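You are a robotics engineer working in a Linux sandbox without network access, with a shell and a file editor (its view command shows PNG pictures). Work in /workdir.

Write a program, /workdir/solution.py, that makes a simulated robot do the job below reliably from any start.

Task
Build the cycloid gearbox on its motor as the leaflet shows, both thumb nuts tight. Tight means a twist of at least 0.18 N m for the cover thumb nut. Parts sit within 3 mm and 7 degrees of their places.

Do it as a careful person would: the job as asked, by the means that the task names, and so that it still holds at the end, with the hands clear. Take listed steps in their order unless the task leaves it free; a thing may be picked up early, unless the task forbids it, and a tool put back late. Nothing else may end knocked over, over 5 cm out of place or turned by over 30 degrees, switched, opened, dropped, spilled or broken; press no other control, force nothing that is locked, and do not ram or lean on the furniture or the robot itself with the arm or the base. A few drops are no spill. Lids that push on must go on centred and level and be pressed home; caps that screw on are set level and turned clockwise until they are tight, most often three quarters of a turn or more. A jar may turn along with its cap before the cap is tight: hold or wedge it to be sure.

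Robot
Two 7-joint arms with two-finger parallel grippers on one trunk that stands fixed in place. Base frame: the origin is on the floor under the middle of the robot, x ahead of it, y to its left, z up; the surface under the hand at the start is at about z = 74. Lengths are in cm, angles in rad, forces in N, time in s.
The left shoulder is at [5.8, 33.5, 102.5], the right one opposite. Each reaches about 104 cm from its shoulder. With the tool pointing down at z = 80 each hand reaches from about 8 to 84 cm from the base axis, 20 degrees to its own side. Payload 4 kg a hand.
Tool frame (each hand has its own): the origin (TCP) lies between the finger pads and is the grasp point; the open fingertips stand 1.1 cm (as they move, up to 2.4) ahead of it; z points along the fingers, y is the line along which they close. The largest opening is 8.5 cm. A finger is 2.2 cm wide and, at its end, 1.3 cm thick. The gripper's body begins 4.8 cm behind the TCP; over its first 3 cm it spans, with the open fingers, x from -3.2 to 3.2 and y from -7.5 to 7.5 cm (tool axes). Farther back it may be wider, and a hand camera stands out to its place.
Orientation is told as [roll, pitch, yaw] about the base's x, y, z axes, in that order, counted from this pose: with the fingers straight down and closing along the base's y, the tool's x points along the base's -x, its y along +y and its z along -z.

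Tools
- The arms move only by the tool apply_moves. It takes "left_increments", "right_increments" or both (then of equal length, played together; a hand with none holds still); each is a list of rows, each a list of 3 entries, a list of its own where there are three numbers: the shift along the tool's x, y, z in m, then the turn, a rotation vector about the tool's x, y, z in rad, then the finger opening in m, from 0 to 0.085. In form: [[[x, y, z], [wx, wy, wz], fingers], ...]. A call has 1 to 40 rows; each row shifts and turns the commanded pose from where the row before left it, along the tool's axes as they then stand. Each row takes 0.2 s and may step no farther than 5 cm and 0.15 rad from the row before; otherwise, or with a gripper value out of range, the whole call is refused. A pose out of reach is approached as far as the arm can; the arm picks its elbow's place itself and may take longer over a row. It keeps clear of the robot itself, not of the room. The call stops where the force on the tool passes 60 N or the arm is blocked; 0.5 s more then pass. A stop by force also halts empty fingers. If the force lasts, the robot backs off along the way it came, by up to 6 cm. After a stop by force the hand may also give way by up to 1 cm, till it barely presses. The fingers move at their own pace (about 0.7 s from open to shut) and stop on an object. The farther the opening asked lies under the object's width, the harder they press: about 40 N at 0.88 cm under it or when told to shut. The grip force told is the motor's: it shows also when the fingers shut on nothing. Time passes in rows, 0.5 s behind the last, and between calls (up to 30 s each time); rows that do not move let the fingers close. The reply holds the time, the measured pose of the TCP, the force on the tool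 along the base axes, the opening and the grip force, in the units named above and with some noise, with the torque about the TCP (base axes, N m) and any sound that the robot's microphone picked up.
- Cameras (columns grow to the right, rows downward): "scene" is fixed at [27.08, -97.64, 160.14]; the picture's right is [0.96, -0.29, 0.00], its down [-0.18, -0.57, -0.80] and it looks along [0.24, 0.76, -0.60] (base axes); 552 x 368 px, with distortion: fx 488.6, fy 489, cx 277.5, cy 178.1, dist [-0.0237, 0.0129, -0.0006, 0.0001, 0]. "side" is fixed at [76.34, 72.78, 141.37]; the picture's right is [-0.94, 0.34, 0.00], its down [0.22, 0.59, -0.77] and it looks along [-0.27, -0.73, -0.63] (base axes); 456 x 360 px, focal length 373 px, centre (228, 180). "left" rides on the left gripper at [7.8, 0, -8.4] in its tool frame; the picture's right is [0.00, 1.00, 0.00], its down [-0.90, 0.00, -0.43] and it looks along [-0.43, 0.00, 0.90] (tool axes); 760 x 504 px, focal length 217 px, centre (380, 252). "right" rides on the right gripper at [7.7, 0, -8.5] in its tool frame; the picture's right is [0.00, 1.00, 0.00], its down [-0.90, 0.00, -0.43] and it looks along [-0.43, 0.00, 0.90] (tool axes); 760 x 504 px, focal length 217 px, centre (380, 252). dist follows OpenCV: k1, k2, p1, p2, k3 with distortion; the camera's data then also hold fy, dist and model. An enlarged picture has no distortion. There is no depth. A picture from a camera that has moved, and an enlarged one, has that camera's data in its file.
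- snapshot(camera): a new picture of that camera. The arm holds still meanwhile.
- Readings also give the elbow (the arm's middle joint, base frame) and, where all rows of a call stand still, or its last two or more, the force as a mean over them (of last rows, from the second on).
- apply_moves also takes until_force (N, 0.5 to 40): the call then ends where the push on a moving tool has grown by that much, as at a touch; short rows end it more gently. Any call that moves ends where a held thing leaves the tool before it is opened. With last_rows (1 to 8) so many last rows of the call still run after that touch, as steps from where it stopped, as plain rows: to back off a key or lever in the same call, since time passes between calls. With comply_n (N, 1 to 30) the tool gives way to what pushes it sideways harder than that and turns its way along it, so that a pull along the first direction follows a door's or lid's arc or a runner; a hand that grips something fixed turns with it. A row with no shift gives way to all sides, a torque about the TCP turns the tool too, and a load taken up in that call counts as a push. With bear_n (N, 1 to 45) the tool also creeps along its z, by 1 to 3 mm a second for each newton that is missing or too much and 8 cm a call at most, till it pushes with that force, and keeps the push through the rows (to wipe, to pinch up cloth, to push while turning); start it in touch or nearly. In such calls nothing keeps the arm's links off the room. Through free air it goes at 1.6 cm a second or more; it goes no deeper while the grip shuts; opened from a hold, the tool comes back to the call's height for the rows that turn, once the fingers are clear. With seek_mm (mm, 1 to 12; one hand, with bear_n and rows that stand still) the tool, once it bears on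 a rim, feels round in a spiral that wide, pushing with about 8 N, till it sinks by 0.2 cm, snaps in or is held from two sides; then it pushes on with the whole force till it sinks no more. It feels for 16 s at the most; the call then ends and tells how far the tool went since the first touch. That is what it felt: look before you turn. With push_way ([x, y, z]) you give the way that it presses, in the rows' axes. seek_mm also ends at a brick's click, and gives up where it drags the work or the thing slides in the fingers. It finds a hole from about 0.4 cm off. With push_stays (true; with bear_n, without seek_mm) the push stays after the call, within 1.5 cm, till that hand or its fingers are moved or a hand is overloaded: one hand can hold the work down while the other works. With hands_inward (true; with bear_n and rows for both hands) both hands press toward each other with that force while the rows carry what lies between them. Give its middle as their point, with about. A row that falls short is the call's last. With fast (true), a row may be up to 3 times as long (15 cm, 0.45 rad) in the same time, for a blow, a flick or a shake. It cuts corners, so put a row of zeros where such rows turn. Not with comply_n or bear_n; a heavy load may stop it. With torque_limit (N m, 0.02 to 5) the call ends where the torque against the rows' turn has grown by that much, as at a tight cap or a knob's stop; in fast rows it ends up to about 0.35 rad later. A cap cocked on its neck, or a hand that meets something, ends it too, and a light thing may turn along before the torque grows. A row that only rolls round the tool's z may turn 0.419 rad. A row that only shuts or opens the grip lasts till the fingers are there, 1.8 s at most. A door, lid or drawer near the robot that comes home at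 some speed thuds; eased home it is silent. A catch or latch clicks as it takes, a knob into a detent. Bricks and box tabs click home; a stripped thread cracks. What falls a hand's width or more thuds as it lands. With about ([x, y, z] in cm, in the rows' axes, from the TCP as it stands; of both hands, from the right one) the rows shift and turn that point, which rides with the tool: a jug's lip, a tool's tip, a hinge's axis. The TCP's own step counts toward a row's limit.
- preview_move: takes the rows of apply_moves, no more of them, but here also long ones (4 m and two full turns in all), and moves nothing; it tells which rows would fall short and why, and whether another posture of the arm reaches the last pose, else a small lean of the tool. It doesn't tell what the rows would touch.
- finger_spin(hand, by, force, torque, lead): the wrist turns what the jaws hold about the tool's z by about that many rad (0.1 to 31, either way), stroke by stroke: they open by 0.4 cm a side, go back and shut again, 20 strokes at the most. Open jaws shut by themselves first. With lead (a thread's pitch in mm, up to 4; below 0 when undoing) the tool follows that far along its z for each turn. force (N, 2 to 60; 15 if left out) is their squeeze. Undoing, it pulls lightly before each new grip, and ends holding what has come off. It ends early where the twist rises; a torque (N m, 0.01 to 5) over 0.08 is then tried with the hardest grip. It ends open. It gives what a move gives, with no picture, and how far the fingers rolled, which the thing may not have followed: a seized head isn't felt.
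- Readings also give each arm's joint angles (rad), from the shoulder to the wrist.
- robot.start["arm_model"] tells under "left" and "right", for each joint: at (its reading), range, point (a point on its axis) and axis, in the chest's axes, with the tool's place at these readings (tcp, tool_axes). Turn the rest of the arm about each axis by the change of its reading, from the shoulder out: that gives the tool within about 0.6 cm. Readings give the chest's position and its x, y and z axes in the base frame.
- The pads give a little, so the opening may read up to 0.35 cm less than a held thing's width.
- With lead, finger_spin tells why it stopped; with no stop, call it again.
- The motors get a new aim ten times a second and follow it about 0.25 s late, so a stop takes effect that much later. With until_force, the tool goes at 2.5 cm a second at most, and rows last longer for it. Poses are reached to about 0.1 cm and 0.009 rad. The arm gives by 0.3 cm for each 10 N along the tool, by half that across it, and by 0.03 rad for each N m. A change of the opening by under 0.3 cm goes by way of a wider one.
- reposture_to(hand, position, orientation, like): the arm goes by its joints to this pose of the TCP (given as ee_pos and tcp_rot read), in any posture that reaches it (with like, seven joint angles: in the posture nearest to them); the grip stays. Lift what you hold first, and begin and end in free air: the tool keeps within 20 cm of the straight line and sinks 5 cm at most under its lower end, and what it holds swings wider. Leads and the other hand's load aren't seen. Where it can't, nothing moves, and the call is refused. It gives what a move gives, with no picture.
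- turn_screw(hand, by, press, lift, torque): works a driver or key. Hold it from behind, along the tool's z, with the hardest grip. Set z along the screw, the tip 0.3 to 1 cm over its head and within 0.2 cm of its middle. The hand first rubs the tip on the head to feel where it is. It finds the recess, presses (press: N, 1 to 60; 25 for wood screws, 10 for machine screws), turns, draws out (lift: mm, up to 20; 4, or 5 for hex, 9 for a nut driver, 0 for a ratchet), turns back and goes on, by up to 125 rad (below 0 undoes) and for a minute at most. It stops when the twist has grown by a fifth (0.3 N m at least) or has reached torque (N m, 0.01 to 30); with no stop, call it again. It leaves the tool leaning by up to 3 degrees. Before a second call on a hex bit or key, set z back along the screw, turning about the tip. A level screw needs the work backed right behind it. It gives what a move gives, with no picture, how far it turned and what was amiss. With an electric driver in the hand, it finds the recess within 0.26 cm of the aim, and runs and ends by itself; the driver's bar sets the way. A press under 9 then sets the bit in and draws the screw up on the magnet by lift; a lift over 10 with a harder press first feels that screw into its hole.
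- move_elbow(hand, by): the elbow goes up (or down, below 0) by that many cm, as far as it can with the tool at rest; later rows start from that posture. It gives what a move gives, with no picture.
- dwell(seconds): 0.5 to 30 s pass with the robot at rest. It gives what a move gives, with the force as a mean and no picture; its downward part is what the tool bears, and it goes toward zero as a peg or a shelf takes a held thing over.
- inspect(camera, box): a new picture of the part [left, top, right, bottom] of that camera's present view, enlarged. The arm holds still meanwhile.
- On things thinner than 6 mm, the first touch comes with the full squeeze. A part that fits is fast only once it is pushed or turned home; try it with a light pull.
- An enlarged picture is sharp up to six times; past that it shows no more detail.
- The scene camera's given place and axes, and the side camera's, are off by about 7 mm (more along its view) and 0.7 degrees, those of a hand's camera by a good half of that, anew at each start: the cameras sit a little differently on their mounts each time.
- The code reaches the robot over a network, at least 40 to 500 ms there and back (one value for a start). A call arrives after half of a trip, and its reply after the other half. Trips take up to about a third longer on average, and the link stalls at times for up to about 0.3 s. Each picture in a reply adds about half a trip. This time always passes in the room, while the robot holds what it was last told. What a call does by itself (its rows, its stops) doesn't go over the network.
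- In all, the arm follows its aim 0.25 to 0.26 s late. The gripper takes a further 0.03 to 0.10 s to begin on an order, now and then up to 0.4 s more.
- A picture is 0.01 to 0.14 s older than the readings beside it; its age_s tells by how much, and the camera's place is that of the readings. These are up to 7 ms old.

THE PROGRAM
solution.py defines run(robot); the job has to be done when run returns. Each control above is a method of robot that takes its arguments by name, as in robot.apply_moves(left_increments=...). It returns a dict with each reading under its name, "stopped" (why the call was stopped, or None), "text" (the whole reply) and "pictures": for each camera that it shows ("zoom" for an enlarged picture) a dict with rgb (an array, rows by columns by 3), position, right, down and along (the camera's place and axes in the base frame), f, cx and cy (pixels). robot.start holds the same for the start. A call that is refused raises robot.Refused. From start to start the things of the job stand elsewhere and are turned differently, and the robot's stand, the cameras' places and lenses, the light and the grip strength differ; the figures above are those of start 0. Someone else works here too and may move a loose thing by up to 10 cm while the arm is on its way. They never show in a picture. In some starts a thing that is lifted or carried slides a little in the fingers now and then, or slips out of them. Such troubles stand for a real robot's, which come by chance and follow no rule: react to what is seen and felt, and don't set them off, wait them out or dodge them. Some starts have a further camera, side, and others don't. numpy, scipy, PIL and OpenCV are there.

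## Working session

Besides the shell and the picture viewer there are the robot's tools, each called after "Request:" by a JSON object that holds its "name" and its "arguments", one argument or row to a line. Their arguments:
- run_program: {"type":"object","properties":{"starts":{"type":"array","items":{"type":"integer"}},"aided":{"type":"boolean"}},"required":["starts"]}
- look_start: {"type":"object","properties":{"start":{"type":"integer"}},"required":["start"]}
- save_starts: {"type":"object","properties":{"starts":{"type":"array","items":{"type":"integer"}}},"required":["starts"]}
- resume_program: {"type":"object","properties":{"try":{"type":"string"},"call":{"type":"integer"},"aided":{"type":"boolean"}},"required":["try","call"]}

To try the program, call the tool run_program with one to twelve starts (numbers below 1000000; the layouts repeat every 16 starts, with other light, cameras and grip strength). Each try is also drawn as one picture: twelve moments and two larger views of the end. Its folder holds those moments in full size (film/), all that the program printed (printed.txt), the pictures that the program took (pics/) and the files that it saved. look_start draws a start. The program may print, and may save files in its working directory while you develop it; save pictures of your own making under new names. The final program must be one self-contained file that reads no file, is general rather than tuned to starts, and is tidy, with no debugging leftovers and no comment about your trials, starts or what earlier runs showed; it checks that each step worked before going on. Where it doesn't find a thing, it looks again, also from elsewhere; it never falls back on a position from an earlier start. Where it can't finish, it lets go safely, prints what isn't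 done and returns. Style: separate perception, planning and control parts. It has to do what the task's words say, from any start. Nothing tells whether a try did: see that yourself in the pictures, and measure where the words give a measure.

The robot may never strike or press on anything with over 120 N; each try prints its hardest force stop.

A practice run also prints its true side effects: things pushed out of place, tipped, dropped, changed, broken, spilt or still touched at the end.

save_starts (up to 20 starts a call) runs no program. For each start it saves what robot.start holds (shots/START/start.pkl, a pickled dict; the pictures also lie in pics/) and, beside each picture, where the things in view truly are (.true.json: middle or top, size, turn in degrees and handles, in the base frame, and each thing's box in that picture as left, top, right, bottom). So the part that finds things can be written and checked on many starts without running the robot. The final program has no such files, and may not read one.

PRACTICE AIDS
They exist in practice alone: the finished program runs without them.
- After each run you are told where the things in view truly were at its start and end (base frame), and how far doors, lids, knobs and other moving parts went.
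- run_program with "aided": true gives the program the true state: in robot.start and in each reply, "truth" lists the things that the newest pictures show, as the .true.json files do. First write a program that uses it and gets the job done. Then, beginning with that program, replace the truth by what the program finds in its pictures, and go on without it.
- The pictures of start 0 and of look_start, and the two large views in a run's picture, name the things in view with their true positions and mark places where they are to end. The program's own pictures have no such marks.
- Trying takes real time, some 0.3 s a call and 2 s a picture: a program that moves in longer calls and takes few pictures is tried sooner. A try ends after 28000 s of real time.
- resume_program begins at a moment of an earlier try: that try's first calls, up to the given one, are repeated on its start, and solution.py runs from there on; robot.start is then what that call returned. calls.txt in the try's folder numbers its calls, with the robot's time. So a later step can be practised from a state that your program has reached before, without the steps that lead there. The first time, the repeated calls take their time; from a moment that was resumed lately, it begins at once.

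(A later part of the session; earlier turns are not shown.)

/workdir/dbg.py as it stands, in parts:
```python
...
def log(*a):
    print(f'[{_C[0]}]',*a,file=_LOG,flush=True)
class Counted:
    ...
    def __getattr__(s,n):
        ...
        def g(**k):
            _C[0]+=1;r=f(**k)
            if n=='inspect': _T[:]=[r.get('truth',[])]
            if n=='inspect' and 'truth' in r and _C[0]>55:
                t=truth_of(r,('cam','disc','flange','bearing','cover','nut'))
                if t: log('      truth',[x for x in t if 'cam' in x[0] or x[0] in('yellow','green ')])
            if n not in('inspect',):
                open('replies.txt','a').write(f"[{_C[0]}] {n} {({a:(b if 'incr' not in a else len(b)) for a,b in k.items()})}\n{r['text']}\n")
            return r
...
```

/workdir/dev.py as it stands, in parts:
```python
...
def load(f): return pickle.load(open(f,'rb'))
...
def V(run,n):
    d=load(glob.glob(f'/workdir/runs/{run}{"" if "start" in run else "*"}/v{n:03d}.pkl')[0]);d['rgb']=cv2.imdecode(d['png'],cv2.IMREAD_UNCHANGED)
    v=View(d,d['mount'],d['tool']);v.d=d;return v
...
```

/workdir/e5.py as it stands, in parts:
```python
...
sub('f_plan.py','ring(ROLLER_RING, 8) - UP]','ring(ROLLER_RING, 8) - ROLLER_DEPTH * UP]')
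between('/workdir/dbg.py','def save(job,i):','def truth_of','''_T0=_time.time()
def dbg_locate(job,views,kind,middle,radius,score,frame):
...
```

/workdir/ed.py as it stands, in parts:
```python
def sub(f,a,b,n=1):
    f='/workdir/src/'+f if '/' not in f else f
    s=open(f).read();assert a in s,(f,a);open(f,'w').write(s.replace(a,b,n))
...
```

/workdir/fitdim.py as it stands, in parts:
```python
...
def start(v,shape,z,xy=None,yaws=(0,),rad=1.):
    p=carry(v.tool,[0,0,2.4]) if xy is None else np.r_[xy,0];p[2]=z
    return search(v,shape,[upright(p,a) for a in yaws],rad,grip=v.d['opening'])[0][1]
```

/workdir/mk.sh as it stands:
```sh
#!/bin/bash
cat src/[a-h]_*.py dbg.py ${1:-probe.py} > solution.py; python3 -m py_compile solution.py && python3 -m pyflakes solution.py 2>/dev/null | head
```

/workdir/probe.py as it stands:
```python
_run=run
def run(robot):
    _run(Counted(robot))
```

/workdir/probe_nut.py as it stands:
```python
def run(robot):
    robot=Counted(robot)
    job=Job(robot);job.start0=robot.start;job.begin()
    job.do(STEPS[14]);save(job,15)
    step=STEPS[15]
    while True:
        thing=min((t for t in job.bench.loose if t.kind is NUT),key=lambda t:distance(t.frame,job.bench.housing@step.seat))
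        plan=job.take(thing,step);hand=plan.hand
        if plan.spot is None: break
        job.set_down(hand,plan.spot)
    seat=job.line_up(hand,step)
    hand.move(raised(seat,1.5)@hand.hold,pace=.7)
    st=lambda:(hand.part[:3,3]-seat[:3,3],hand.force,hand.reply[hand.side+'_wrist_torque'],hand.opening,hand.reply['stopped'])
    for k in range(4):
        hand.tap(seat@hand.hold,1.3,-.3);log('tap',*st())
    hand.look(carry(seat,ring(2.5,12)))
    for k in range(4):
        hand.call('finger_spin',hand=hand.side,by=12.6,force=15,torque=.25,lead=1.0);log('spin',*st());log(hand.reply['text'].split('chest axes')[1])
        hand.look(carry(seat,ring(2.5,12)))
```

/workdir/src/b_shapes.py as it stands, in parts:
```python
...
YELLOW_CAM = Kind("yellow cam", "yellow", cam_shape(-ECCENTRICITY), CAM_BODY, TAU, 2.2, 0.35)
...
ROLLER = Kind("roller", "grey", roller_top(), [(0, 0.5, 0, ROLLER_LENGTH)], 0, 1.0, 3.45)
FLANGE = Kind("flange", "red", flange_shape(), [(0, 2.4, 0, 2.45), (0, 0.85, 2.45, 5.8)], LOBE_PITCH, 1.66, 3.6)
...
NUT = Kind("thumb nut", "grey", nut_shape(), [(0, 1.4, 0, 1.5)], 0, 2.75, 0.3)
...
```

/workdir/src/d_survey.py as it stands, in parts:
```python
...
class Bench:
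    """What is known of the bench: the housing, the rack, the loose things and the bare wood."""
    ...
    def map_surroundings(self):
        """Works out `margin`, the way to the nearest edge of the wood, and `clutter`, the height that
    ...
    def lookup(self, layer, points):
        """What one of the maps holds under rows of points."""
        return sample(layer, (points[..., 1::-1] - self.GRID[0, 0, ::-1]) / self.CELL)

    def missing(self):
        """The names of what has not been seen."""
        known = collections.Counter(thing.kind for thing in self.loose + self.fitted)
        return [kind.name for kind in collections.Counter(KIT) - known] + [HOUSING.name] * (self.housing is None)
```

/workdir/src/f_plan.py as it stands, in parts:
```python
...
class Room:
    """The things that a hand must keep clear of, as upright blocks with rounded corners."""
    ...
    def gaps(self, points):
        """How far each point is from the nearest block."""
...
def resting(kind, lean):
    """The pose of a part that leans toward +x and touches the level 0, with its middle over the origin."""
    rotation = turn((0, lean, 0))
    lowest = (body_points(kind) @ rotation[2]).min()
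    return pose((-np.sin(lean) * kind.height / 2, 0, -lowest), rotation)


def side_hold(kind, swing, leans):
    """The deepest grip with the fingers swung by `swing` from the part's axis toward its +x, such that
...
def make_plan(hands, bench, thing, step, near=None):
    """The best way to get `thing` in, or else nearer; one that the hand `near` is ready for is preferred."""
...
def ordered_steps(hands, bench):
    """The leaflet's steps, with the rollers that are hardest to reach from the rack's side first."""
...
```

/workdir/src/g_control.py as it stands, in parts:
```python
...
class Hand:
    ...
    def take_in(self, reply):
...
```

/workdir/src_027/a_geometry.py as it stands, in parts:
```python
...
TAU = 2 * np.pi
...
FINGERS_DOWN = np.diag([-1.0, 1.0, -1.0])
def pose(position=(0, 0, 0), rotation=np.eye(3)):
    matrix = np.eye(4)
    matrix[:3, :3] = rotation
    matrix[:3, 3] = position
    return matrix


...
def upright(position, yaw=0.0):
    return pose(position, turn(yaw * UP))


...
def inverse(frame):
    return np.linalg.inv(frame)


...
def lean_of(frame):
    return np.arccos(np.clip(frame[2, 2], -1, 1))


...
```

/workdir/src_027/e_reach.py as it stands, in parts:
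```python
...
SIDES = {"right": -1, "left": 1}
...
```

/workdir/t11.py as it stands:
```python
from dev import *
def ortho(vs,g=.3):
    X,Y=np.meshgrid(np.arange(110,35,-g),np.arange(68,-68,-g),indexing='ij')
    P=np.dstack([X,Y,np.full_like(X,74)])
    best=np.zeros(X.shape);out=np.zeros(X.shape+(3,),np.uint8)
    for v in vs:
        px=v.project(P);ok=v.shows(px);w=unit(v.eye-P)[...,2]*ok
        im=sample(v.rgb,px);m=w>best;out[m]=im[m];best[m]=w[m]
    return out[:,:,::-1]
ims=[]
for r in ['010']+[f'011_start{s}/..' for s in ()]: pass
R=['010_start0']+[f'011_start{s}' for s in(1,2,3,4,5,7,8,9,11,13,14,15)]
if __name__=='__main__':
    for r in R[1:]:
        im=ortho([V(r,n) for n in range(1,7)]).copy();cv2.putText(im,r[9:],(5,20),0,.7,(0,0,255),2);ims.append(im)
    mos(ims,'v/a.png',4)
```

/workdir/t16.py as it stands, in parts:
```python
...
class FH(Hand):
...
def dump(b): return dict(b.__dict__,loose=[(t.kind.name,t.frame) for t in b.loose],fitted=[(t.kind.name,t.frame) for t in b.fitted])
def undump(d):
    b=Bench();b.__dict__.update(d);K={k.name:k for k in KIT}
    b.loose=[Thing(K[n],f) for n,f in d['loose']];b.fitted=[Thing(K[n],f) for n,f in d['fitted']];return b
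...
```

```bash
cd /workdir; cat src/h_job.py
```

```text
# ======================================================================================
# The job
# ======================================================================================

ELBOW_UP = [-0.5, 0.05, -0.3, 1.7, 0.0, 1.4, 0.3]
SURVEY = {"right": [(58, -34), (80, -34), (80, 0), (58, 0)], "left": [(58, 34), (80, 34)]}
CALIBRATION = [(0.0, 0.0, (3, 0, 18)), (1.2, 0.35, (0, 5, 12)), (2.3, 0.0, (0, 0, 10)), (1.8, -0.3, (8, -6, 15)),
               (0.0, 0.0, (0, 0, 10)), (-1.2, -0.35, (0, -5, 12)), (-1.8, 0.3, (8, 6, 19)), (-2.3, 0.0, (0, 0, 10))]
THREE_SIDES = [(3, 8, 13), (13, 0, 13), (3, -8, 13)]
HOVER = 4.0
NUT_TORQUE = 0.3


def rest_pose(hand):
    return tool_pose((36, 42 * hand.reach.sign, TABLE_HEIGHT + 34), np.pi)


def around(kind, border):
    """Points that enclose a part, in its frame."""
    return np.vstack([ring(kind.radius + border, 12) + z * UP for z in (0, kind.height)])


class Job:
    def __init__(self, robot):
        self.hands = [Hand(robot, side) for side in SIDES]
        self.bench = Bench()
        self.active = None
        self.last_seen = {}

    # Getting about and looking

    def go(self, hand, goal, grip=None):
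        """Takes a hand to `goal` over everything on the bench, once the other hand is out of the way."""
        if self.active not in (hand, None):
            self.go(self.active, rest_pose(self.active))
        self.active = hand
        self.adopt(hand)
        points = hand.points(hand.opening if grip is None else grip)
        way = route(hand, Room(self.bench, hand.held), goal, points)
        if way is None:
            raise Trouble(f"no free way for the {hand.side} hand")
        hand.move(*way, grip=grip)

    def adopt(self, hand):
        """Each arm has the housing a little elsewhere in its own readings."""
        if hand.housing is not None:
            self.bench.housing, self.bench.table = hand.housing, hand.housing[2, 3] - PLATE_HEIGHT

    def hand_for(self, place):
        return min(self.hands, key=lambda hand: norm(hand.reach.shoulder[:2] - place[:2]) - 12 * (hand is self.active))

    def face(self, hand, point, spot, rolls=(0.0, 0.8, -0.8, 1.6, -1.6), lean=(0, 0, 0)):
        """Brings `point` to `spot` of the tool's frame, if there is a pose for that with room around it."""
        room = Room(self.bench)
        for tool in hand.reach.vantages(point, spot, rolls, lean):
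            if room.clearance([tool], gripper_points(8.5))[0] > 0.6:
                self.go(hand, tool, 8.5)
                return True
        return False

    def wide_views(self, hand, places):
        return [hand.picture((380, 140), 1.8) for place in places
                if self.face(hand, np.array([*place[:2], self.bench.table]), (5, 0, 33), (0.0,))]

    def begin(self):
        """Finds the things on the bench and calibrates both cameras on the housing."""
        for hand in self.hands:
            hand.call("reposture_to", position=rest_pose(hand)[:3, 3].tolist(), orientation=[0.0, 0.0, np.pi],
                      like=ELBOW_UP)
        for shift in ((0, 0), (-6, 11), (4, -11)):
            if self.bench.missing():
                self.bench.take_in([view for hand in self.hands
                                    for view in self.wide_views(hand, np.add(SURVEY[hand.side], shift))])
                log('missing', self.bench.missing())  # DBG
        if self.bench.housing is None or self.bench.rack is None:
            raise Trouble("not found: " + ", ".join(self.bench.missing()))
        if self.bench.housing[1, 0] > 0:
            self.bench.housing = self.bench.housing @ upright((0, 0, 0), np.pi)
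        for hand in self.hands[::-1]:
            if not (self.calibrate(hand, 0.0) or self.calibrate(hand, 0.3)):
                raise Trouble(f"the {hand.side} camera could not be calibrated")

    def calibrate(self, hand, twist):
        """Finds how the hand's camera sits on its mount, and the housing as this arm reads it."""
        middle = self.bench.housing[:3, 3]
        views = [hand.look(middle + ring(5.0, 12)) for roll, lean, spot in CALIBRATION
                 if self.face(hand, middle, spot, (roll + twist,), lean * heading(hand.reach.bearing(middle)))]
        mount, housing, miss = calibrate(views, housing_shape(), self.bench.housing)
        log('calib', hand.side, len(views), mount, housing[:3, 3], yaw_of(housing), miss)  # DBG
        if miss < 1.5:
            hand.mount, hand.housing = mount, housing
            self.adopt(hand)
        return miss < 1.5

    def examine(self, hand, thing):
        """Measures a standing thing from close by."""
        kind, frame = thing.kind, upright((*thing.frame[:2, 3], self.bench.floor_of(thing)))
        view = hand.look(carry(frame, around(kind, 1.3)))
        score, frame = fit_standing(view, kind, frame, 1.5, hand.opening)
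        log('examine', view.n, kind.name, f'{score:.2f}', frame[:3, 3], np.degrees(yaw_of(frame)).round(1))  # DBG
        if score < 0.5:
            raise Lost(thing, "is not where it was")
        thing.frame = frame

    def pin_down(self, kind, middle):
        """Looks from three sides for a part that lies any way up near `middle`; tells whether it is there."""
        hand, radius = self.hand_for(middle), 3.3 + 0.2 * kind.radius
        area = middle + ring(radius + max(kind.radius, kind.height / 2) + 1, 12)
        views = [hand.look(area) for spot in THREE_SIDES if self.face(hand, middle, spot)]
        if len(views) < 2:
            return False
        room = Room(self.bench)
        least = 0.0 if KIT.count(kind) > 1 else -np.inf
        score, frame = locate(views, kind, middle, radius,
                              lambda places: (places[:, 2] > self.bench.table + 0.2) & (room.gaps(places) > least))
        dbg_locate(self, views, kind, middle, radius, score, frame)  # DBG
        if score > 0.4:
            self.bench.loose.append(Thing(kind, frame))
        return score > 0.4

    def likely_places(self, kind, place):
        """Where to look for a part that was last seen at `place`; the likeliest first."""
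        def nearest_first(points):
            return sorted(points, key=lambda point: norm(point[:2] - place[:2]))

        def strays(spot):
            views = self.wide_views(self.hand_for(spot), [spot])
            return nearest_first(point for view in views for point in self.bench.strays(view, kind))

        yield from strays(place)
        yield np.array([*place[:2], self.bench.table + 2.3])
        hiding = nearest_first(self.bench.hiding_places())
        yield from (point for point in hiding if norm(point[:2] - place[:2]) < 10)
        for spot in nearest_first(np.vstack(list(SURVEY.values()))):
            yield from strays(spot)
        yield from hiding

    def look_for(self, kind):
        tried = []
        for middle in self.likely_places(kind, self.last_seen.get(kind, self.bench.housing[:3, 3])):
            if all(norm(middle - other) > 2.0 for other in tried):
                if self.pin_down(kind, middle):
                    return
                tried.append(middle)
        raise Unfinished(f"the {kind.name} is nowhere to be seen")

    # Taking and setting down

    def approach(self, thing, step):
        """Brings a hand over a thing, and measures it from there if it stands; gives the plan for it."""
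        near = None
        for _ in range(5):
            plan = make_plan(self.hands, self.bench, thing, step, near)
            if plan is None:
                raise Lost(thing, "cannot be taken as it lies")
            hand, hover = plan.hand, raised(plan.grasp, HOVER)
            log('plan', hand.side, plan.grasp[:3, 3], np.round(tool_angles(plan.grasp)[0], 2), tool_angles(plan.grasp)[1], None if plan.spot is None else (plan.spot[:2, 3], round(lean_of(plan.spot), 2)))  # DBG
            shift, angle = hand.error(hover)
            if near is hand and shift < 1.5 and angle < 0.3:
                return plan
            self.go(hand, hover, open_for(thing.kind))
            if not self.bench.floor_of(thing):
                return plan
            self.examine(hand, thing)
            near = hand
        raise Lost(thing, "keeps changing its place")

    def take(self, thing, step):
        """Picks a thing up; gives the plan that it followed."""
        plan = self.approach(thing, step)
        hand, kind, hover = plan.hand, thing.kind, raised(plan.grasp, HOVER)
        hand.move(hover, pace=1.0)
        if not hand.lower(plan.grasp, 6):
            hand.trim(plan.grasp)
        elif hand.error(plan.grasp)[0] > 0.25:
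            self.bench.bumps.append(plan.grasp)
            raise Lost(thing, "could not be reached: the fingers met something")
        hand.set_grip(max(0, kind.width - 1.3))
        log('grip', hand.opening, hand.reply[hand.side + '_grip_force'], hand.force, hand.tool[:3, 3] - plan.grasp[:3, 3])  # DBG
        if not hand.grips(kind):
            raise Lost(thing, "did not come between the fingers")
        hand.held, hand.hold = thing, inverse(thing.frame if plan.frame is None else plan.frame) @ hand.tool
        hand.move(hover, pace=1.5)
        return plan

    def check_hold(self, hand):
        """Measures how the part sits in the fingers."""
        kind, frame = hand.held.kind, hand.part
        view = hand.look(carry(frame, around(kind, 0.6)))
        score, found = fit_in_hand(view, kind, frame, hand.opening)
        d = lambda f: np.r_[hand.tool[:3, :3].T @ (f[:3, 3] - frame[:3, 3]), hand.tool[:3, :3].T @ turn_vector(f[:3, :3] @ frame[:3, :3].T)]  # DBG
        log('hold', view.n, f'{score:.2f}', d(found), hand.opening, 'abs', carry(inverse(hand.tool), found[:3, 3]))  # DBG
        dbg_held(hand, found)  # DBG
        slide = (found - frame)[:3, 3] @ hand.tool[:3, 0]
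        if score > 0.45:
            hand.hold = inverse(found) @ hand.tool
        if score <= 0.45 or abs(slide) > 0.3 or lean_of(inverse(frame) @ found) > 0.045:
            raise Trouble(f"the {kind.name} has slid in the fingers")

    def let_go(self, hand, opening):
        hand.held = None
        hand.set_grip(opening)

    def lift(self, hand):
        hand.move(hand.reach.drawn_in(raised(hand.aim, HOVER)), pace=1.5)

    def set_down(self, hand, spot):
        thing, goal = hand.held, spot @ hand.hold
        self.go(hand, raised(goal, 2.0))
        touched = hand.lower(raised(goal, -0.9), 2, 0.25)
        log('down', touched, hand.part[:3, 3] - spot[:3, 3], hand.force)  # DBG
        if hand.tool[2, 3] - goal[2, 3] > 1.1:
            self.bench.bumps.append(goal)
            raise Trouble(f"something is in the way of the {thing.kind.name}")
        thing.frame = upright((*hand.part[:2, 3], self.bench.table), yaw_of(spot)) if lean_of(spot) < 1 else spot
        self.let_go(hand, open_for(thing.kind))
        self.lift(hand)
        if lean_of(spot) > 1:
            raise Lost(thing, "may have rolled")

    def put_aside(self, hand):
        """Sets what the hand holds down on a free spot."""
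        room, kind = Room(self.bench, hand.held), hand.held.kind
        spots = free_spots(room, kind, [hand], hand.part[:3, 3])
        for lean in (0.0, *kind.rests):
            spot = best_spot(hand, room, kind, hand.hold, spots, lean)
            if spot is not None:
                return self.set_down(hand, spot)
        raise Unfinished(f"no place to set the {kind.name} down")

    # Putting in

    def line_up(self, hand, step):
        """Brings the part over its place; gives the pose of its seat."""
        for _ in range(2 if step.kind is FLANGE else 1):
            merit, seat = best_seat(hand, Room(self.bench, hand.held), step, hand.hold)
            if not np.isfinite(merit):
                raise Trouble(f"no room for the fingers with the {step.kind.name}")
            self.go(hand, raised(seat, step.lead_in + 1.5) @ hand.hold)
            self.check_hold(hand)
        return seat

    def feed(self, hand, seat, level, middle):
        """Taps the part down, a little elsewhere each time, till it has gone in."""
        kind, finder = hand.held.kind, HoleFinder(middle, hand.tool[:3, 0])
        force = 8 if kind in CAMS else 3
        for _ in range(20):
            aim = shifted(seat, finder.next_aim()) @ hand.hold
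            touched = hand.tap(aim, level + 0.3, 0 if kind is BEARING else -0.3, force)
            stop = hand.part[:3, 3] - seat[:3, 3]
            log('  tap', (aim @ inverse(hand.hold))[:2, 3] - seat[:2, 3], stop, touched, hand.force, turn_vector(hand.part[:3, :3] @ seat[:3, :3].T))  # DBG
            if stop[2] < 0.15:
                return
            if stop[2] < level - 0.4:
                finder, level = HoleFinder(stop, hand.tool[:3, 0]), stop[2]
                force = force if kind is ROLLER else 8
            finder.note(stop, hand.force)
            level = max(stop[2] for stop in finder.stops)
        raise Trouble(f"the {kind.name} does not go in")

    def feed_roller(self, hand, seat, level):
        """Lowers a roller well clear of the discs, since a push on them turns the cams, and then finds its hole."""
        outward = unit((seat - self.bench.housing)[:3, 3] * [1, 1, 0])
        beside = shifted(seat, 0.25 * outward) @ hand.hold
        hand.move(raised(beside, level + 0.5), pace=0.7)
        if not hand.lower(raised(beside, ROLLER_DEPTH + 0.45), 3, 0.35):
            level = ROLLER_DEPTH
            hand.settle(raised(shifted(beside, -0.1 * outward), level + 0.4))
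        self.feed(hand, seat, level, 0.04 * outward)

    def start_nut(self, hand, seat, level):
        """Sets a nut on its stud, till a light pull no longer lifts it."""
        finder = HoleFinder(np.zeros(3), hand.tool[:3, 0])
        for _ in range(20):
            hand.tap(shifted(seat, finder.next_aim()) @ hand.hold, level + 0.35, 0.0)
            finder.note(hand.part[:3, 3] - seat[:3, 3], hand.force)
            level = max(stop[2] for stop in finder.stops)
            log('  tap', finder.stops[-1], hand.force)  # DBG
            if hand.lower(raised(hand.aim, 0.45), 4, 0.15):
                hand.held = None
                return
        raise Trouble("the thumb nut does not take the thread")

    def tighten(self, hand, seat):
        """Runs a nut down its stud; it is tight once the twist has been reached twice running, at the cover."""
        grasp, height, tight = seat @ hand.hold, 0.55, 0
        for _ in range(9):
            reply = hand.call("finger_spin", by=0.3 * TAU if tight else 2.5 * TAU, force=15, torque=NUT_TORQUE, lead=1.0)
            hand.grip = hand.opening
            log('  spin', hand.part[:3, 3] - seat[:3, 3], reply['stopped'], reply['text'].split('fingers rolled')[1][:24].split())  # DBG
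            height = max(0.0, height - 0.1 * reply["fingers rolled"] / TAU)
            tight = tight + 1 if "torque asked for" in (reply["stopped"] or "") else 0
            if tight == 2 and height < 0.25:
                return
            hand.move(shifted(hand.aim, seat[:3, 3] + (height + (grasp - seat)[2, 3]) * UP - hand.aim[:3, 3]))
        raise Unfinished("a thumb nut does not come tight")

    def put_in(self, hand, step):
        """Puts what the hand holds into the gearbox; gives the pose of its seat."""
        thing, seat, middle = hand.held, self.line_up(hand, step), np.zeros(3)
        if thing.kind in (*DISCS, BEARING):
            middle = (self.bench.housing @ self.bench.fitted[-1].frame - seat)[:3, 3] * [1, 1, 0]
        if thing.kind is ROLLER:
            self.feed_roller(hand, seat, step.lead_in)
        else:
            hand.settle(raised(shifted(seat, middle), step.lead_in + 0.5) @ hand.hold)
            if thing.kind is NUT:
                self.start_nut(hand, seat, step.lead_in)
            else:
                self.feed(hand, seat, step.lead_in, middle)
        self.bench.loose.remove(thing)
        thing.frame = raised(inverse(self.bench.housing) @ seat, -step.drop)
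        self.bench.fitted.append(thing)
        return seat

    def sits_well(self, hand, thing):
        """Measures where a part of the gearbox sits; tells whether that is its place."""
        housing, kind = self.bench.housing, thing.kind
        view = hand.look(carry(housing @ thing.frame, around(kind, 0.3 * kind.radius)))
        screens = [(HOUSING.shape, housing)] + [(other.kind.shape, housing @ other.frame)
                                                for other in self.bench.fitted if other is not thing]
        score, frame = fit_standing(view, kind, housing @ thing.frame, 0.5, hand.opening, screens)
        frame = inverse(housing) @ frame
        log('fitted', view.n, kind.name, f'{score:.2f}', frame[:3, 3], np.degrees(wrap(yaw_of(frame) - np.pi * (kind in DISCS), kind.period or TAU)).round(1))  # DBG
        twist = wrap(yaw_of(frame) - yaw_of(thing.frame), kind.period) if kind.period else 0.0
        well = score > 0.38 and distance(frame, thing.frame) < 0.28 and abs(twist) < 0.1
        if well:
            thing.frame = frame
        return well

    def confirm(self, hand, thing):
        """Looks at the part just fitted, from above too where the hand's own place does not do."""
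        if thing.kind not in CAMS + DISCS and self.sits_well(hand, thing):
            return True
        point = carry(self.bench.housing @ thing.frame, thing.kind.shape.middle)
        return any(self.face(hand, point, spot) and self.sits_well(hand, thing) for spot in ((7.8, 0, 9), (3, 2, 9)))

    # The steps

    def recover(self, trouble):
        """Gets the hand free and empty, and strikes what is lost from the bench."""
        hand = self.active
        log('TROUBLE', trouble, hand.tool[:3, 3], hand.opening)  # DBG
        if isinstance(trouble, Lost) and trouble.thing in self.bench.loose:
            self.bench.loose.remove(trouble.thing)
            self.last_seen[trouble.thing.kind] = carry(trouble.thing.frame, trouble.thing.kind.shape.middle)
            hand.set_grip(open_for(trouble.thing.kind))
        self.lift(hand)
        if hand.held:
            self.put_aside(hand)

    def fit(self, step):
        """Gets a part into the gearbox, by way of the bench where it must; gives the hand and the seat."""
        trouble = None
        for _ in range(14):
            try:
                if trouble:
                    self.recover(trouble)
                    trouble = None
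                while step.kind.name in self.bench.missing():
                    self.look_for(step.kind)
                place = self.bench.housing @ step.seat
                thing = min((thing for thing in self.bench.loose if thing.kind is step.kind),
                            key=lambda thing: (bool(self.bench.floor_of(thing)), distance(thing.frame, place)))
                plan = self.take(thing, step)
                if plan.spot is None:
                    return plan.hand, self.put_in(plan.hand, step)
                self.set_down(plan.hand, plan.spot)
            except Trouble as new_trouble:
                trouble = new_trouble
        raise Unfinished(f"the {step.kind.name} could not be fitted: {trouble}")

    def do(self, step):
        """Fits the step's part and makes sure of it."""
        for _ in range(3):
            hand, seat = self.fit(step)
            thing = self.bench.fitted[-1]
            if step.kind is NUT:
                self.tighten(hand, seat)
                return self.lift(hand)
            self.let_go(hand, release_for(step.kind))
            self.lift(hand)
            if self.confirm(hand, thing):
                if step.kind in DISCS: self.sits_well(hand, self.bench.fitted[-2])  # DBG
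                return None
            self.bench.fitted.remove(thing)
            self.last_seen[step.kind] = seat[:3, 3]
        raise Unfinished(f"the {step.kind.name} does not sit in its place")

    def withdraw(self):
        """Sets down what is still held, and takes the hand clear."""
        hand = self.active
        for _ in range(3 if hand else 0):
            try:
                if hand.held:
                    self.lift(hand)
                    self.put_aside(hand)
                return self.go(hand, rest_pose(hand))
            except (Trouble, Unfinished) as trouble:
                print(trouble)
        return None


def run(robot):
    job, steps, done = Job(robot), STEPS, 0
    try:
        job.begin()
        steps = ordered_steps(job.hands, job.bench)
        for step in steps:
            log('== step', done, round(_time.time() - _T0))  # DBG
            job.do(step)
            done += 1
        log('DONE', round(_time.time() - _T0))  # DBG
        print("The gearbox is built and both thumb nuts are tight.")
    except (Trouble, Unfinished) as trouble:
        log('GAVE UP', trouble)  # DBG
        print(f"Stopped: {trouble}. Not fitted: {', '.join(step.kind.name for step in steps[done:])}.")
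    job.withdraw()
```

```bash
cd /workdir; cat t16.py; echo ------; cat t17.py; echo -----; cat dev.py; echo ----; cat show.py; cat lg.sh; cat ed.py; nproc; free -g
```

```text
from dev import *
from t11 import R
import time
class FH(Hand):
    def __init__(s,st,side):
        class Rb: start=st
        super().__init__(Rb,side);s.aim=tool_pose([36,42*SIDES[side],108],np.pi)
def dump(b): return dict(b.__dict__,loose=[(t.kind.name,t.frame) for t in b.loose],fitted=[(t.kind.name,t.frame) for t in b.fitted])
def undump(d):
    b=Bench();b.__dict__.update(d);K={k.name:k for k in KIT}
    b.loose=[Thing(K[n],f) for n,f in d['loose']];b.fitted=[Thing(K[n],f) for n,f in d['fitted']];return b
if __name__=='__main__':
    B={};ims=[]
    for r in R:
        s=int(r[9:]);t0=time.time();b=Bench();b.take_in([V(r,n) for n in range(1,7)]);B[s]=dump(b)
        print(s,b.missing(),round(time.time()-t0),flush=True)
        im=np.dstack([np.clip(b.margin*20,0,255),b.wood*100,np.clip(b.clutter*10,0,255)]).astype(np.uint8)[::-1,::-1]
        ims.append(im)
    pickle.dump(B,open('benches.pkl','wb'));mos(ims[:12],'v/a.png',4,1.3)
------
from t16 import *
B=load('benches.pkl')
for s in map(int,sys.argv[1:]):
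    b=undump(B[s]);b.map_surroundings();st=load(f'shots/{s}/start.pkl');H=[FH(st,x) for x in SIDES];line=f'{s}:';t0=time.time()
    for step in ordered_steps(H,b):
        th=[t for t in b.loose if t.kind is step.kind][0]
        for k in range(3):
            p=make_plan(H,b,th,step)
            if p is None: line+=f' {step.kind.name[:3]}:NONE';break
            if p.spot is None:
                hold=inverse(th.frame)@p.grasp;m,seat=best_seat(p.hand,Room(b,th),step,hold)
                g=Room(b,th).clearance([seat@hold],gripper_points(release_for(step.kind)))[0]
                g0=Room(b,th).clearance([p.grasp],gripper_points(open_for(step.kind)))[0]
                line+=f" {step.kind.name[0]}:{p.hand.side[0]}"+(f"T{norm(hold[:2,2]):.1f}" if norm(hold[:2,2])>.01 else "")+(f"({g0:.1f},{g:.2f})" if g0<1 or g<.1 else "")
                break
            line+=f' [{p.hand.side[0]} t{norm(tool_angles(p.grasp)[1]):.1f} {p.spot[0,3]:.0f},{p.spot[1,3]:.0f}]';th.frame=p.spot
        b.loose.remove(th);b.fitted.append(Thing(step.kind,step.seat))
    print(line,round(time.time()-t0),flush=True)
-----
import glob,pickle,json,sys
exec(''.join(open(f).read() for f in sorted(glob.glob('/workdir/src/[a-h]_*.py'))))
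from mos import mos
np.set_printoptions(suppress=True,precision=3,linewidth=160)
def load(f): return pickle.load(open(f,'rb'))
def overlay(v,items,s=2,crop=True,pad=25,size=None):
    im=cv2.resize(v.rgb[:,:,::-1],None,fx=s,fy=s,interpolation=cv2.INTER_CUBIC);al=[]
    for it in items:
        o=Outline(v,*it);al.append(o.pixels)
        for u in o.pixels: cv2.circle(im,(int(round((u[0]+.5)*s-.5)),int(round((u[1]+.5)*s-.5))),1,(255,0,255),-1)
    al=np.vstack(al)
    if crop and len(al):
        a=np.maximum((al.min(0)-pad)*s,0).astype(int);b=((al.max(0)+pad)*s).astype(int);im=im[a[1]:b[1],a[0]:b[0]]
    if size: k=size/max(im.shape[:2]);im=cv2.resize(im,None,fx=k,fy=k,interpolation=cv2.INTER_AREA)
    return im
def V(run,n):
    d=load(glob.glob(f'/workdir/runs/{run}{"" if "start" in run else "*"}/v{n:03d}.pkl')[0]);d['rgb']=cv2.imdecode(d['png'],cv2.IMREAD_UNCHANGED)
    v=View(d,d['mount'],d['tool']);v.d=d;return v
def truth(start):
    T={}
    for f in glob.glob(f'/workdir/shots/{start%16}/pics/*.true.json'):
        for t in json.load(open(f))['things']: T[(t['name'],tuple(t['centre']))]=t
    return list(T.values())
----
from dev import *
r=sys.argv[1];ns=[int(x) for x in sys.argv[2:]]
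ims=[]
for n in ns:
    im=V(r,n).rgb[:,:,::-1].copy();cv2.putText(im,str(n),(5,30),0,1,(0,0,255),2);ims.append(im)
mos(ims,'v/a.png',3 if len(ims)>4 else 2,.7 if len(ims)>4 else .9)
#!/bin/bash
sed 's/np.float64//g; s/array//g; s/  */ /g' runs/$1/log.txt | cut -c1-260
def sub(f,a,b,n=1):
    f='/workdir/src/'+f if '/' not in f else f
    s=open(f).read();assert a in s,(f,a);open(f,'w').write(s.replace(a,b,n))
def between(f,a,b,new):
    f='/workdir/src/'+f if '/' not in f else f
    s=open(f).read();i=s.index(a);j=s.index(b,i+1) if b else len(s);open(f,'w').write(s[:i]+new+s[j:])
2
               total        used        free      shared  buff/cache   available
Mem:               3           0           3           0           0           3
Swap:              0           0           0
```

```bash
cd /workdir; sed -i 's/b=Bench();b.__dict__.update(d)/b=Bench();b.__dict__.update(d);b.bumps=[]/' t16.py; (python3 t17.py 0 1 2 3 4 5 6 7 > /tmp/p1.txt 2>&1 &  python3 t17.py 8 9 10 11 12 13 14 15 > /tmp/p2.txt 2>&1; wait); cat /tmp/p1.txt /tmp/p2.txt
```

```text
0: [r t0.1 63,12] y:l o:r g:r b:l r:r r:r r:r r:r r:r r:r r:r r:r f:l b:r [r t0.1 72,-26] c:r t:l [l t0.3 57,9] t:r 16
1: y:r [l t0.0 52,10] o:r [l t0.3 51,-3] g:r [l t0.0 54,12] b:r r:r r:r r:r r:r r:r r:r r:r r:r [l t0.0 52,14] f:r b:r c:r [l t0.0 51,15] t:r [r t0.5 62,3] t:r 20
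2: [l t0.2 72,44] y:l o:l g:l b:r r:rT0.1 r:rT0.1 r:r r:r r:r r:r r:r r:r f:l b:l [l t0.2 68,20] c:l t:l [l t0.2 52,14] t:r 23
3: y:l [l t0.5 74,38] o:l g:l b:r r:l r:lT0.1 r:lT0.1 r:rT0.1 r:rT0.1 r:r r:r r:r f:l [r t0.2 52,-8] b:l [r t0.4 60,26] c:l t:l t:l 28
4: [r t0.1 57,8] y:r o:r g:r [l t0.0 54,12] b:r r:r r:r r:r r:r r:r r:r r:r r:r f:r b:r [r t0.1 72,-36] c:r [l t0.0 57,9] t:r [l t0.0 60,6] t:r 20
5: [l t0.2 52,8] y:r o:r [l t0.1 56,10] g:r [l t0.0 54,12] b:r r:r r:r r:r r:r r:r r:r r:r r:r f:r [l t0.0 57,9] b:r [r t0.2 57,9] c:r [l t0.0 52,14] t:r [l t0.1 60,6] t:r 23
Traceback (most recent call last):
  File "/workdir/t17.py", line 4, in <module>
    b=undump(B[s]);b.map_surroundings();st=load(f'shots/{s}/start.pkl');H=[FH(st,x) for x in SIDES];line=f'{s}:';t0=time.time()
             ~^^^
KeyError: 6
8: y:r o:r g:r b:r(0.7,0.56) r:r r:r r:r r:r r:r r:r r:r r:r [l t0.0 60,6] f:r [r t0.1 64,-2] b:r c:r t:r t:r 15
9: y:r(0.3,0.38) [l t0.0 56,10] o:r [r t0.2 72,-26] g:r b:r r:r r:r r:r r:r r:r r:r r:r r:r [r t0.1 60,4] f:r [l t0.3 60,6] b:r [r t0.2 70,-51] c:r [l t0.0 56,10] t:r [r t0.4 72,-26] t:r 21
Traceback (most recent call last):
  File "/workdir/t17.py", line 4, in <module>
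    b=undump(B[s]);b.map_surroundings();st=load(f'shots/{s}/start.pkl');H=[FH(st,x) for x in SIDES];line=f'{s}:';t0=time.time()
             ~^^^
KeyError: 10
```

```bash
cd /workdir; grep -n "^R" t11.py; ls runs | tr '\n' ' '; python3 -c "
import pickle;print(list(pickle.load(open('benches.pkl','rb'))))"; ls shots | tr '\n' ' '; du -sh runs; df -h . | tail -1
```

```text
12:R=['010_start0']+[f'011_start{s}' for s in(1,2,3,4,5,7,8,9,11,13,14,15)]
002_start0 003_start0 004_start0 005_start0 006_start0 007_start0 008_start0 009_start0 009_start13 009_start2 009_start3 009_start7 009_start9 010_start0 011_start1 011_start11 011_start13 011_start14 011_start15 011_start2 011_start3 011_start4 011_start5 011_start7 011_start8 011_start9 012_start0 013_start0 014_start0 015_start0 016_start0 017_start0 018_start0 019_start0 020_start1 020_start2 020_start3 020_start4 021_start0 022_start0 023_start0 024_start0 025_start0 026_start0 026_start1 027_start10 027_start11 027_start12 027_start13 027_start2 027_start3 027_start4 027_start5 027_start6 027_start7 027_start8 027_start9 [0, 1, 2, 3, 4, 5, 7, 8, 9, 11, 13, 14, 15]
0 1 10 11 12 13 14 15 2 3 4 5 6 7 8 9 2.2G	runs
/dev/vda        252G  3.7G   78G   5% /
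```

```bash
cd /workdir; cat > t31.py <<'E'
from t16 import *
B=load('benches.pkl')
for s in (6,10,12):
    r=f'027_start{s}';b=Bench();b.take_in([V(r,n) for n in range(1,7)]);B[s]=dump(b);print(s,b.missing())
pickle.dump(B,open('benches.pkl','wb'))
E
python3 t31.py; (python3 t17.py 6 7 10 11  > /tmp/p1.txt 2>&1 &  python3 t17.py 12 13 14 15 > /tmp/p2.txt 2>&1; wait); cat /tmp/p1.txt /tmp/p2.txt
```

```text
6 []
10 []
12 []
6: y:r [l t0.0 52,3] o:r [r t0.1 60,4] g:r [l t0.0 52,3] b:r r:r r:r r:r r:r r:r r:r r:r r:r f:r [l t0.0 60,6] b:r c:r [l t0.1 66,4] t:l [r t0.3 72,-24] t:r 19
7: [l t0.0 57,10] y:r [l t0.0 58,8] o:r g:r(0.9,0.40) [l t0.5 58,8] b:r r:r r:r r:r r:r r:r r:r r:r r:r f:r [l t0.0 58,8] b:r [r t0.4 66,-63] c:r [l t0.0 63,2] t:r [l t0.0 60,6] t:r 17
10: y:r(0.5,0.38) o:l [r t0.2 68,8] g:l b:r r:r r:r r:r r:r r:r r:r r:r r:r f:r b:l c:r t:l [l t0.0 52,15] t:r 20
11: y:l o:l g:l b:l r:r r:r r:r r:r r:r r:r r:r r:r f:l b:r c:r t:l [l t0.3 56,10] t:r 19
12: y:r(0.2,0.38) o:r g:r [l t0.0 56,10] b:r r:r r:r r:r r:r r:r r:r r:r r:r [l t0.1 60,6] f:r [l t0.0 64,-2] b:r c:r [l t0.0 52,14] t:r [r t0.1 64,-2] t:r 18
13: y:r o:l [l t0.1 72,40] g:l b:l r:rT0.1 r:rT0.2 r:rT0.1 r:rT0.1 r:r r:r r:r r:r f:l b:r [r t0.2 68,-44] c:r t:l [l t0.2 72,22] t:l 17
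14: [l t0.0 57,9] y:r [r t0.2 57,9] o:r g:r b:r r:r r:r r:r r:r r:r r:r r:r r:r [l t0.0 54,12] f:r b:r c:r t:r t:r 20
15: y:l o:l [l t0.2 72,22] g:l b:r r:rT0.1 r:rT0.1 r:r r:r r:r r:r r:r r:r f:l [l t0.1 72,22] b:l [r t0.1 72,-33] c:r t:l [r t0.2 70,-15] t:r 22
```

```bash
cd /workdir; cat > t32.py <<'E'
from t16 import *
B=load('benches.pkl')
rng=np.random.default_rng(int(sys.argv[1]))
for kind in (ROLLER,YELLOW_CAM,NUT,FLANGE):
  for tilt in np.arange(-10,11,2)*.1:
    for lean,rest in ([(np.pi/2,0),(np.pi/2,np.pi/2)] if kind in(ROLLER,NUT) else [(1.78,.3),(np.pi,1.78)] if kind is YELLOW_CAM else [(1.41,0)]):
        h=side_hold(kind,tilt-lean,(lean,rest)) if abs(tilt-lean+rest)<1.05 else None
        if h is not None and sys.argv[1]=='0': print(kind.name,round(tilt,1),round(lean,2),round(rest,2),h[:3,3].round(2))
for s in map(int,sys.argv[2:]):
    b=undump(B[s]);b.map_surroundings();st=load(f'shots/{s}/start.pkl');H=[FH(st,x) for x in SIDES]
    steps=ordered_steps(H,b)
    for kind,lean in ((ROLLER,np.pi/2),(ROLLER,np.pi/2),(YELLOW_CAM,np.pi),(NUT,np.pi/2),(FLANGE,1.41)):
        step=[x for x in steps if x.kind is kind][0]
        th=[t for t in b.loose if t.kind is kind][0];old=th.frame
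        while True:
            p=(b.rack[:3,3] if kind is ROLLER else old[:3,3]);a=rng.uniform(-.1,1.1);p=p*a+(1-a)*b.housing[:3,3]+rng.normal(0,4,3);p[2]=b.table
            if Room(b,th).gaps(p[None]+[0,0,.5])[0]>2.5 and b.lookup(b.margin,p[None,None])>3: break
        th.frame=upright(p,rng.uniform(0,TAU))@resting(kind,lean);t0=time.time();line=f'{s} {kind.name} {p[:2].round()} gap {Room(b,th).gaps(p[None]+[0,0,.5])[0]:.1f}:'
        for k in range(4):
            pl=make_plan(H,b,th,step)
            if pl is None: line+=' NONE';break
            if pl.spot is None: line+=' direct';break
            hold=inverse(th.frame if pl.frame is None else pl.frame)@pl.grasp
            line+=f' [{pl.hand.side[0]} t{lean_of(pl.grasp@pose(rotation=FINGERS_DOWN)):.2f} -> t{lean_of(pl.spot@hold@pose(rotation=FINGERS_DOWN)):.2f} lean {lean_of(pl.spot):.2f} {pl.spot[:2,3].round()}]'
            th.frame=pl.spot if lean_of(pl.spot)>1 else upright((*pl.spot[:2,3],b.table))
        print(line,round(time.time()-t0),flush=True);th.frame=old
E
(timeout 550 python3 t32.py 0 0 1 2 3 > /tmp/p1.txt 2>&1 &  timeout 550 python3 t32.py 1 4 5 7 9 > /tmp/p2.txt 2>&1; wait); cat /tmp/p1.txt /tmp/p2.txt
```

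```text
roller -1.0 1.57 1.57 [-1.92  0.    0.98]
roller -0.8 1.57 1.57 [-2.18  0.    1.35]
roller -0.6 1.57 1.57 [-2.3   0.    1.76]
roller -0.4 1.57 1.57 [-2.33  0.    2.29]
roller -0.2 1.57 1.57 [-2.27  0.    2.66]
roller 0.0 1.57 1.57 [-2.1  0.   1.5]
roller 0.2 1.57 1.57 [-2.28  0.    1.89]
roller 0.4 1.57 1.57 [-2.33  0.    2.31]
roller 0.6 1.57 0 [-2.32  0.    2.8 ]
roller 0.6 1.57 1.57 [-2.32  0.    2.8 ]
roller 0.8 1.57 0 [-2.18  0.    3.25]
roller 0.8 1.57 1.57 [-2.18  0.    3.25]
roller 1.0 1.57 0 [-1.92  0.    3.62]
roller 1.0 1.57 1.57 [-1.92  0.    3.62]
yellow cam 0.6 1.78 0.3 [-1.96  0.    2.13]
thumb nut -1.0 1.57 1.57 [-0.99  0.   -0.8 ]
thumb nut -0.8 1.57 1.57 [-1.21  0.   -0.64]
thumb nut -0.6 1.57 1.57 [-1.58  0.   -0.21]
thumb nut -0.4 1.57 1.57 [-1.81  0.    0.31]
thumb nut -0.2 1.57 1.57 [-1.89  0.    0.83]
thumb nut 0.0 1.57 1.57 [-1.84  0.    1.3 ]
thumb nut 0.2 1.57 1.57 [-1.69  0.    1.74]
thumb nut 0.4 1.57 1.57 [-1.48  0.    2.14]
thumb nut 0.6 1.57 0 [-1.38  0.    2.42]
thumb nut 0.6 1.57 1.57 [-1.38  0.    2.42]
thumb nut 0.8 1.57 0 [-1.21  0.    2.65]
thumb nut 0.8 1.57 1.57 [-1.21  0.    2.65]
thumb nut 1.0 1.57 0 [-1.08  0.    2.76]
thumb nut 1.0 1.57 1.57 [-1.08  0.    2.76]
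flange 0.4 1.41 0 [-1.76  0.    4.88]
flange 0.6 1.41 0 [-1.68  0.    5.1 ]
flange 0.8 1.41 0 [-1.58  0.    5.33]
flange 1.0 1.41 0 [-1.3   0.    5.62]
0 roller [ 58. -21.] gap 5.3: [r t0.70 -> t0.87 lean 0.00 [ 58. -21.]] direct 1
0 roller [ 59. -18.] gap 3.2: [r t0.70 -> t0.87 lean 0.00 [ 60. -24.]] direct 8
0 yellow cam [70. -0.] gap 5.1: NONE 3
0 thumb nut [58. 15.] gap 5.0: [l t0.80 -> t0.77 lean 0.00 [57. 16.]] direct 5
0 flange [54. 17.] gap 4.2: [l t0.70 -> t0.71 lean 0.00 [50. 14.]] direct 3
1 roller [ 48. -30.] gap 2.6: [l t0.90 -> t0.67 lean 0.00 [ 51. -22.]] direct 2
1 roller [ 65. -30.] gap 5.2: [r t0.70 -> t0.87 lean 0.00 [ 66. -28.]] direct 7
1 yellow cam [ 50. -12.] gap 6.5: NONE 1
1 thumb nut [49.  8.] gap 8.0: [l t0.80 -> t0.77 lean 0.00 [51.  8.]] direct 1
1 flange [72. -2.] gap 2.9: [l t0.80 -> t0.61 lean 0.00 [52. 12.]] direct 1
2 roller [ 66. -13.] gap 2.9: NONE 1
2 roller [59. 12.] gap 2.7: [l t0.70 -> t0.87 lean 0.00 [63. 14.]] direct 10
2 yellow cam [70. 15.] gap 4.7: NONE 2
2 thumb nut [49.  1.] gap 7.4: [l t0.80 -> t0.77 lean 0.00 [51.  2.]] direct 2
2 flange [54. 44.] gap 8.0: [l t0.60 -> t0.81 lean 0.00 [56. 44.]] direct 3
3 roller [ 65. -10.] gap 3.8: [r t0.60 -> t0.97 lean 0.00 [52. -2.]] direct 8
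3 roller [61. -9.] gap 3.7: [r t0.00 -> t0.00 lean 1.57 [52. -1.]] [r t0.80 -> t0.77 lean 0.00 [52. -2.]] direct 6
3 yellow cam [57. 17.] gap 3.3: NONE 1
3 thumb nut [67. 25.] gap 4.7: [l t0.80 -> t0.77 lean 0.00 [66. 24.]] direct 1
3 flange [73. 18.] gap 5.4: [l t0.00 -> t0.00 lean 1.41 [71. 17.]] [l t0.70 -> t0.71 lean 0.00 [70. 20.]] direct 4
4 roller [ 64. -24.] gap 4.5: [r t0.70 -> t0.87 lean 0.00 [ 64. -26.]] direct 2
4 roller [ 66. -24.] gap 3.3: [r t0.20 -> t0.20 lean 1.57 [ 65. -25.]] [r t0.80 -> t0.77 lean 0.00 [ 64. -26.]] direct 4
4 yellow cam [72. -9.] gap 2.8: NONE 2
4 thumb nut [77. 24.] gap 8.0: [l t0.80 -> t0.77 lean 0.00 [57.  9.]] direct 1
4 flange [67.  1.] gap 3.3: [l t0.80 -> t0.61 lean 0.00 [60.  6.]] direct 2
5 roller [ 53. -28.] gap 5.8: [r t0.80 -> t0.77 lean 0.00 [ 51. -30.]] direct 1
5 roller [ 61. -25.] gap 2.8: [r t0.60 -> t0.97 lean 0.00 [ 56. -24.]] direct 1
5 yellow cam [74. 18.] gap 3.2: NONE 2
5 thumb nut [54. 24.] gap 4.9: [l t0.70 -> t0.87 lean 0.00 [52.  8.]] direct 1
5 flange [57.  5.] gap 6.6: [l t0.70 -> t0.71 lean 0.00 [60.  4.]] direct 2
7 roller [ 60. -32.] gap 3.2: [r t0.80 -> t0.77 lean 0.00 [ 60. -30.]] direct 1
7 roller [ 71. -30.] gap 3.3: [r t0.00 -> t0.00 lean 1.57 [ 73. -28.]] [r t0.70 -> t0.87 lean 0.00 [ 58. -28.]] direct 4
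7 yellow cam [74.  7.] gap 7.3: NONE 2
7 thumb nut [60. -1.] gap 7.4: [l t0.80 -> t0.77 lean 0.00 [60.  0.]] direct 6
7 flange [ 57. -25.] gap 5.6: [r t0.10 -> t0.10 lean 1.41 [ 60. -32.]] [l t0.70 -> t0.71 lean 0.00 [ 58. -30.]] direct 4
9 roller [ 70. -27.] gap 3.8: [r t0.10 -> t0.10 lean 1.57 [ 54. -32.]] [l t0.80 -> t0.77 lean 0.00 [ 52. -32.]] direct 4
9 roller [ 55. -12.] gap 2.6: NONE 2
9 yellow cam [ 73. -23.] gap 4.4: NONE 2
9 thumb nut [71. 10.] gap 8.0: [r t0.80 -> t0.77 lean 0.00 [52.  9.]] direct 1
9 flange [71.  2.] gap 4.8: [l t0.70 -> t0.71 lean 0.00 [52. 10.]] direct 2
```

```bash
cd /workdir; grep -n -A22 "finger_spin" runs/026_start0/replies.txt | head -80; grep -rn "rolled" src_027/*.py probe_nut.py | cut -c1-200
```

```text
6870:[383] finger_spin {'hand': 'right', 'by': 15.707963267948966, 'force': 15, 'torque': 0.3, 'lead': 1.0}
6871-clock: 923.3
6872-left_ee_pos: [35.99, 41.98, 107.99]
6873-left_tcp_rot: [-0.002, -0.002, -3.142]
6874-left_contact_force: [0.1, 0.4, 0.1]
6875-left_mean force: [-0.1, -0.08, 0.12]
6876-left_wrist_torque: [0.03, 0.02, -0.01]
6877-left_opening: 4.0
6878-left_grip_force: 0.0
6879-left_joint angles: [-0.133, 0.005, 0.161, 1.744, 0.002, 1.393, 0.293]
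6880-left_elbow: [6.12, 33.53, 144.75]
6881-right_ee_pos: [58.41, -12.41, 87.63]
6882-right_tcp_rot: [0.005, -0.009, 0.518]
6883-right_contact_force: [-1.4, -0.3, 0.1]
6884-right_mean force: [0.16, 0.0, 0.06]
6885-right_wrist_torque: [0.01, 0.0, 0.0]
6886-right_opening: 4.09
6887-right_grip_force: 0.0
6888-right_joint angles: [0.709, 0.801, 0.646, 1.344, -0.501, 1.15, -2.634]
6889-right_elbow: [29.44, -13.41, 131.7]
6890-chest position: [-0.01, 0.0, 102.47]
6891-chest axes: [[1.0, 0.0, 0.0], [0.0, 1.0, 0.0], [0.0, 0.0, 1.0]]
6892-fingers rolled: 15.708
--
6917:[385] finger_spin {'hand': 'right', 'by': 15.707963267948966, 'force': 15, 'torque': 0.3, 'lead': 1.0}
6918-clock: 985.3
6919-left_ee_pos: [35.99, 41.97, 107.99]
6920-left_tcp_rot: [-0.002, -0.002, -3.142]
6921-left_contact_force: [1.0, 0.2, 0.2]
6922-left_mean force: [-0.14, 0.12, 0.06]
6923-left_wrist_torque: [-0.02, -0.01, 0.01]
6924-left_opening: 4.0
6925-left_grip_force: 0.1
6926-left_joint angles: [-0.133, 0.005, 0.161, 1.744, 0.002, 1.393, 0.293]
6927-left_elbow: [6.12, 33.53, 144.75]
6928-right_ee_pos: [58.38, -12.41, 87.41]
6929-right_tcp_rot: [0.004, -0.007, 0.169]
6930-right_contact_force: [0.4, 0.4, 0.7]
6931-right_mean force: [0.28, 0.0, -0.24]
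6932-right_wrist_torque: [0.03, 0.0, 0.02]
6933-right_opening: 4.09
6934-right_grip_force: 0.0
6935-right_joint angles: [0.75, 0.824, 0.73, 1.347, -0.564, 1.171, -2.939]
6936-right_elbow: [29.4, -12.14, 130.56]
6937-chest position: [-0.01, 0.0, 102.47]
6938-chest axes: [[1.0, 0.0, 0.0], [0.0, 1.0, 0.0], [0.0, 0.0, 1.0]]
6939-fingers rolled: 12.915
--
6964:[387] finger_spin {'hand': 'right', 'by': 15.707963267948966, 'force': 15, 'torque': 0.3, 'lead': 1.0}
6965-clock: 1041.2
6966-left_ee_pos: [35.99, 41.98, 107.99]
6967-left_tcp_rot: [-0.002, -0.002, -3.142]
6968-left_contact_force: [0.1, 0.7, -0.9]
6969-left_mean force: [0.19, 0.02, -0.1]
6970-left_wrist_torque: [0.01, -0.04, -0.03]
6971-left_opening: 4.0
6972-left_grip_force: 0.1
6973-left_joint angles: [-0.133, 0.005, 0.161, 1.744, 0.002, 1.393, 0.293]
6974-left_elbow: [6.12, 33.53, 144.75]
6975-right_ee_pos: [58.47, -12.36, 87.21]
6976-right_tcp_rot: [-0.004, -0.018, 0.51]
6977-right_contact_force: [-0.2, -1.4, 0.0]
6978-right_mean force: [0.1, -0.13, -0.17]
6979-right_wrist_torque: [0.02, -0.03, 0.01]
6980-right_opening: 4.09
6981-right_grip_force: 0.0
6982-right_joint angles: [0.716, 0.803, 0.649, 1.358, -0.504, 1.129, -2.639]
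6983-right_elbow: [29.81, -13.23, 131.3]
6984-chest position: [-0.01, 0.0, 102.47]
6985-chest axes: [[1.0, 0.0, 0.0], [0.0, 1.0, 0.0], [0.0, 0.0, 1.0]]
6986-fingers rolled: 9.041
--
7591:[419] finger_spin {'hand': 'left', 'by': 15.707963267948966, 'force': 15, 'torque': 0.3, 'lead': 1.0}
7592-clock: 1167.7
7593-left_ee_pos: [58.48, 0.46, 87.57]
7594-left_tcp_rot: [-0.009, -0.012, -0.581]
7595-left_contact_force: [0.1, 0.0, -0.3]
7596-left_mean force: [-0.27, -0.07, 0.05]
7597-left_wrist_torque: [0.01, 0.02, -0.01]
7598-left_opening: 4.08
src_027/h_job.py:208:            log('  spin', hand.part[:3, 3] - seat[:3, 3], reply['stopped'], reply['text'].split('fingers rolled')[1][:24].split())  # DBG
```

```bash
cd /workdir; python3 - <<'E'
from ed import *
sub('/workdir/dbg.py',"            if n not in('inspect',):","            if n=='finger_spin' and 'fingers rolled' not in r: log('NOKEY',list(r));r['fingers rolled']=float(r['text'].split('fingers rolled:')[1].split()[0])\n            if n not in('inspect',):")
sub('/workdir/dbg.py',"    _run(Counted(robot))","    try: _run(Counted(robot))\n    except Exception:\n        import traceback;log(traceback.format_exc());raise")
E
./mk.sh
```

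```text
Traceback (most recent call last):
  File "<stdin>", line 3, in <module>
  File "/workdir/ed.py", line 3, in sub
    s=open(f).read();assert a in s,(f,a);open(f,'w').write(s.replace(a,b,n))
                            ^^^^^^
AssertionError: ('/workdir/dbg.py', '    _run(Counted(robot))')
```

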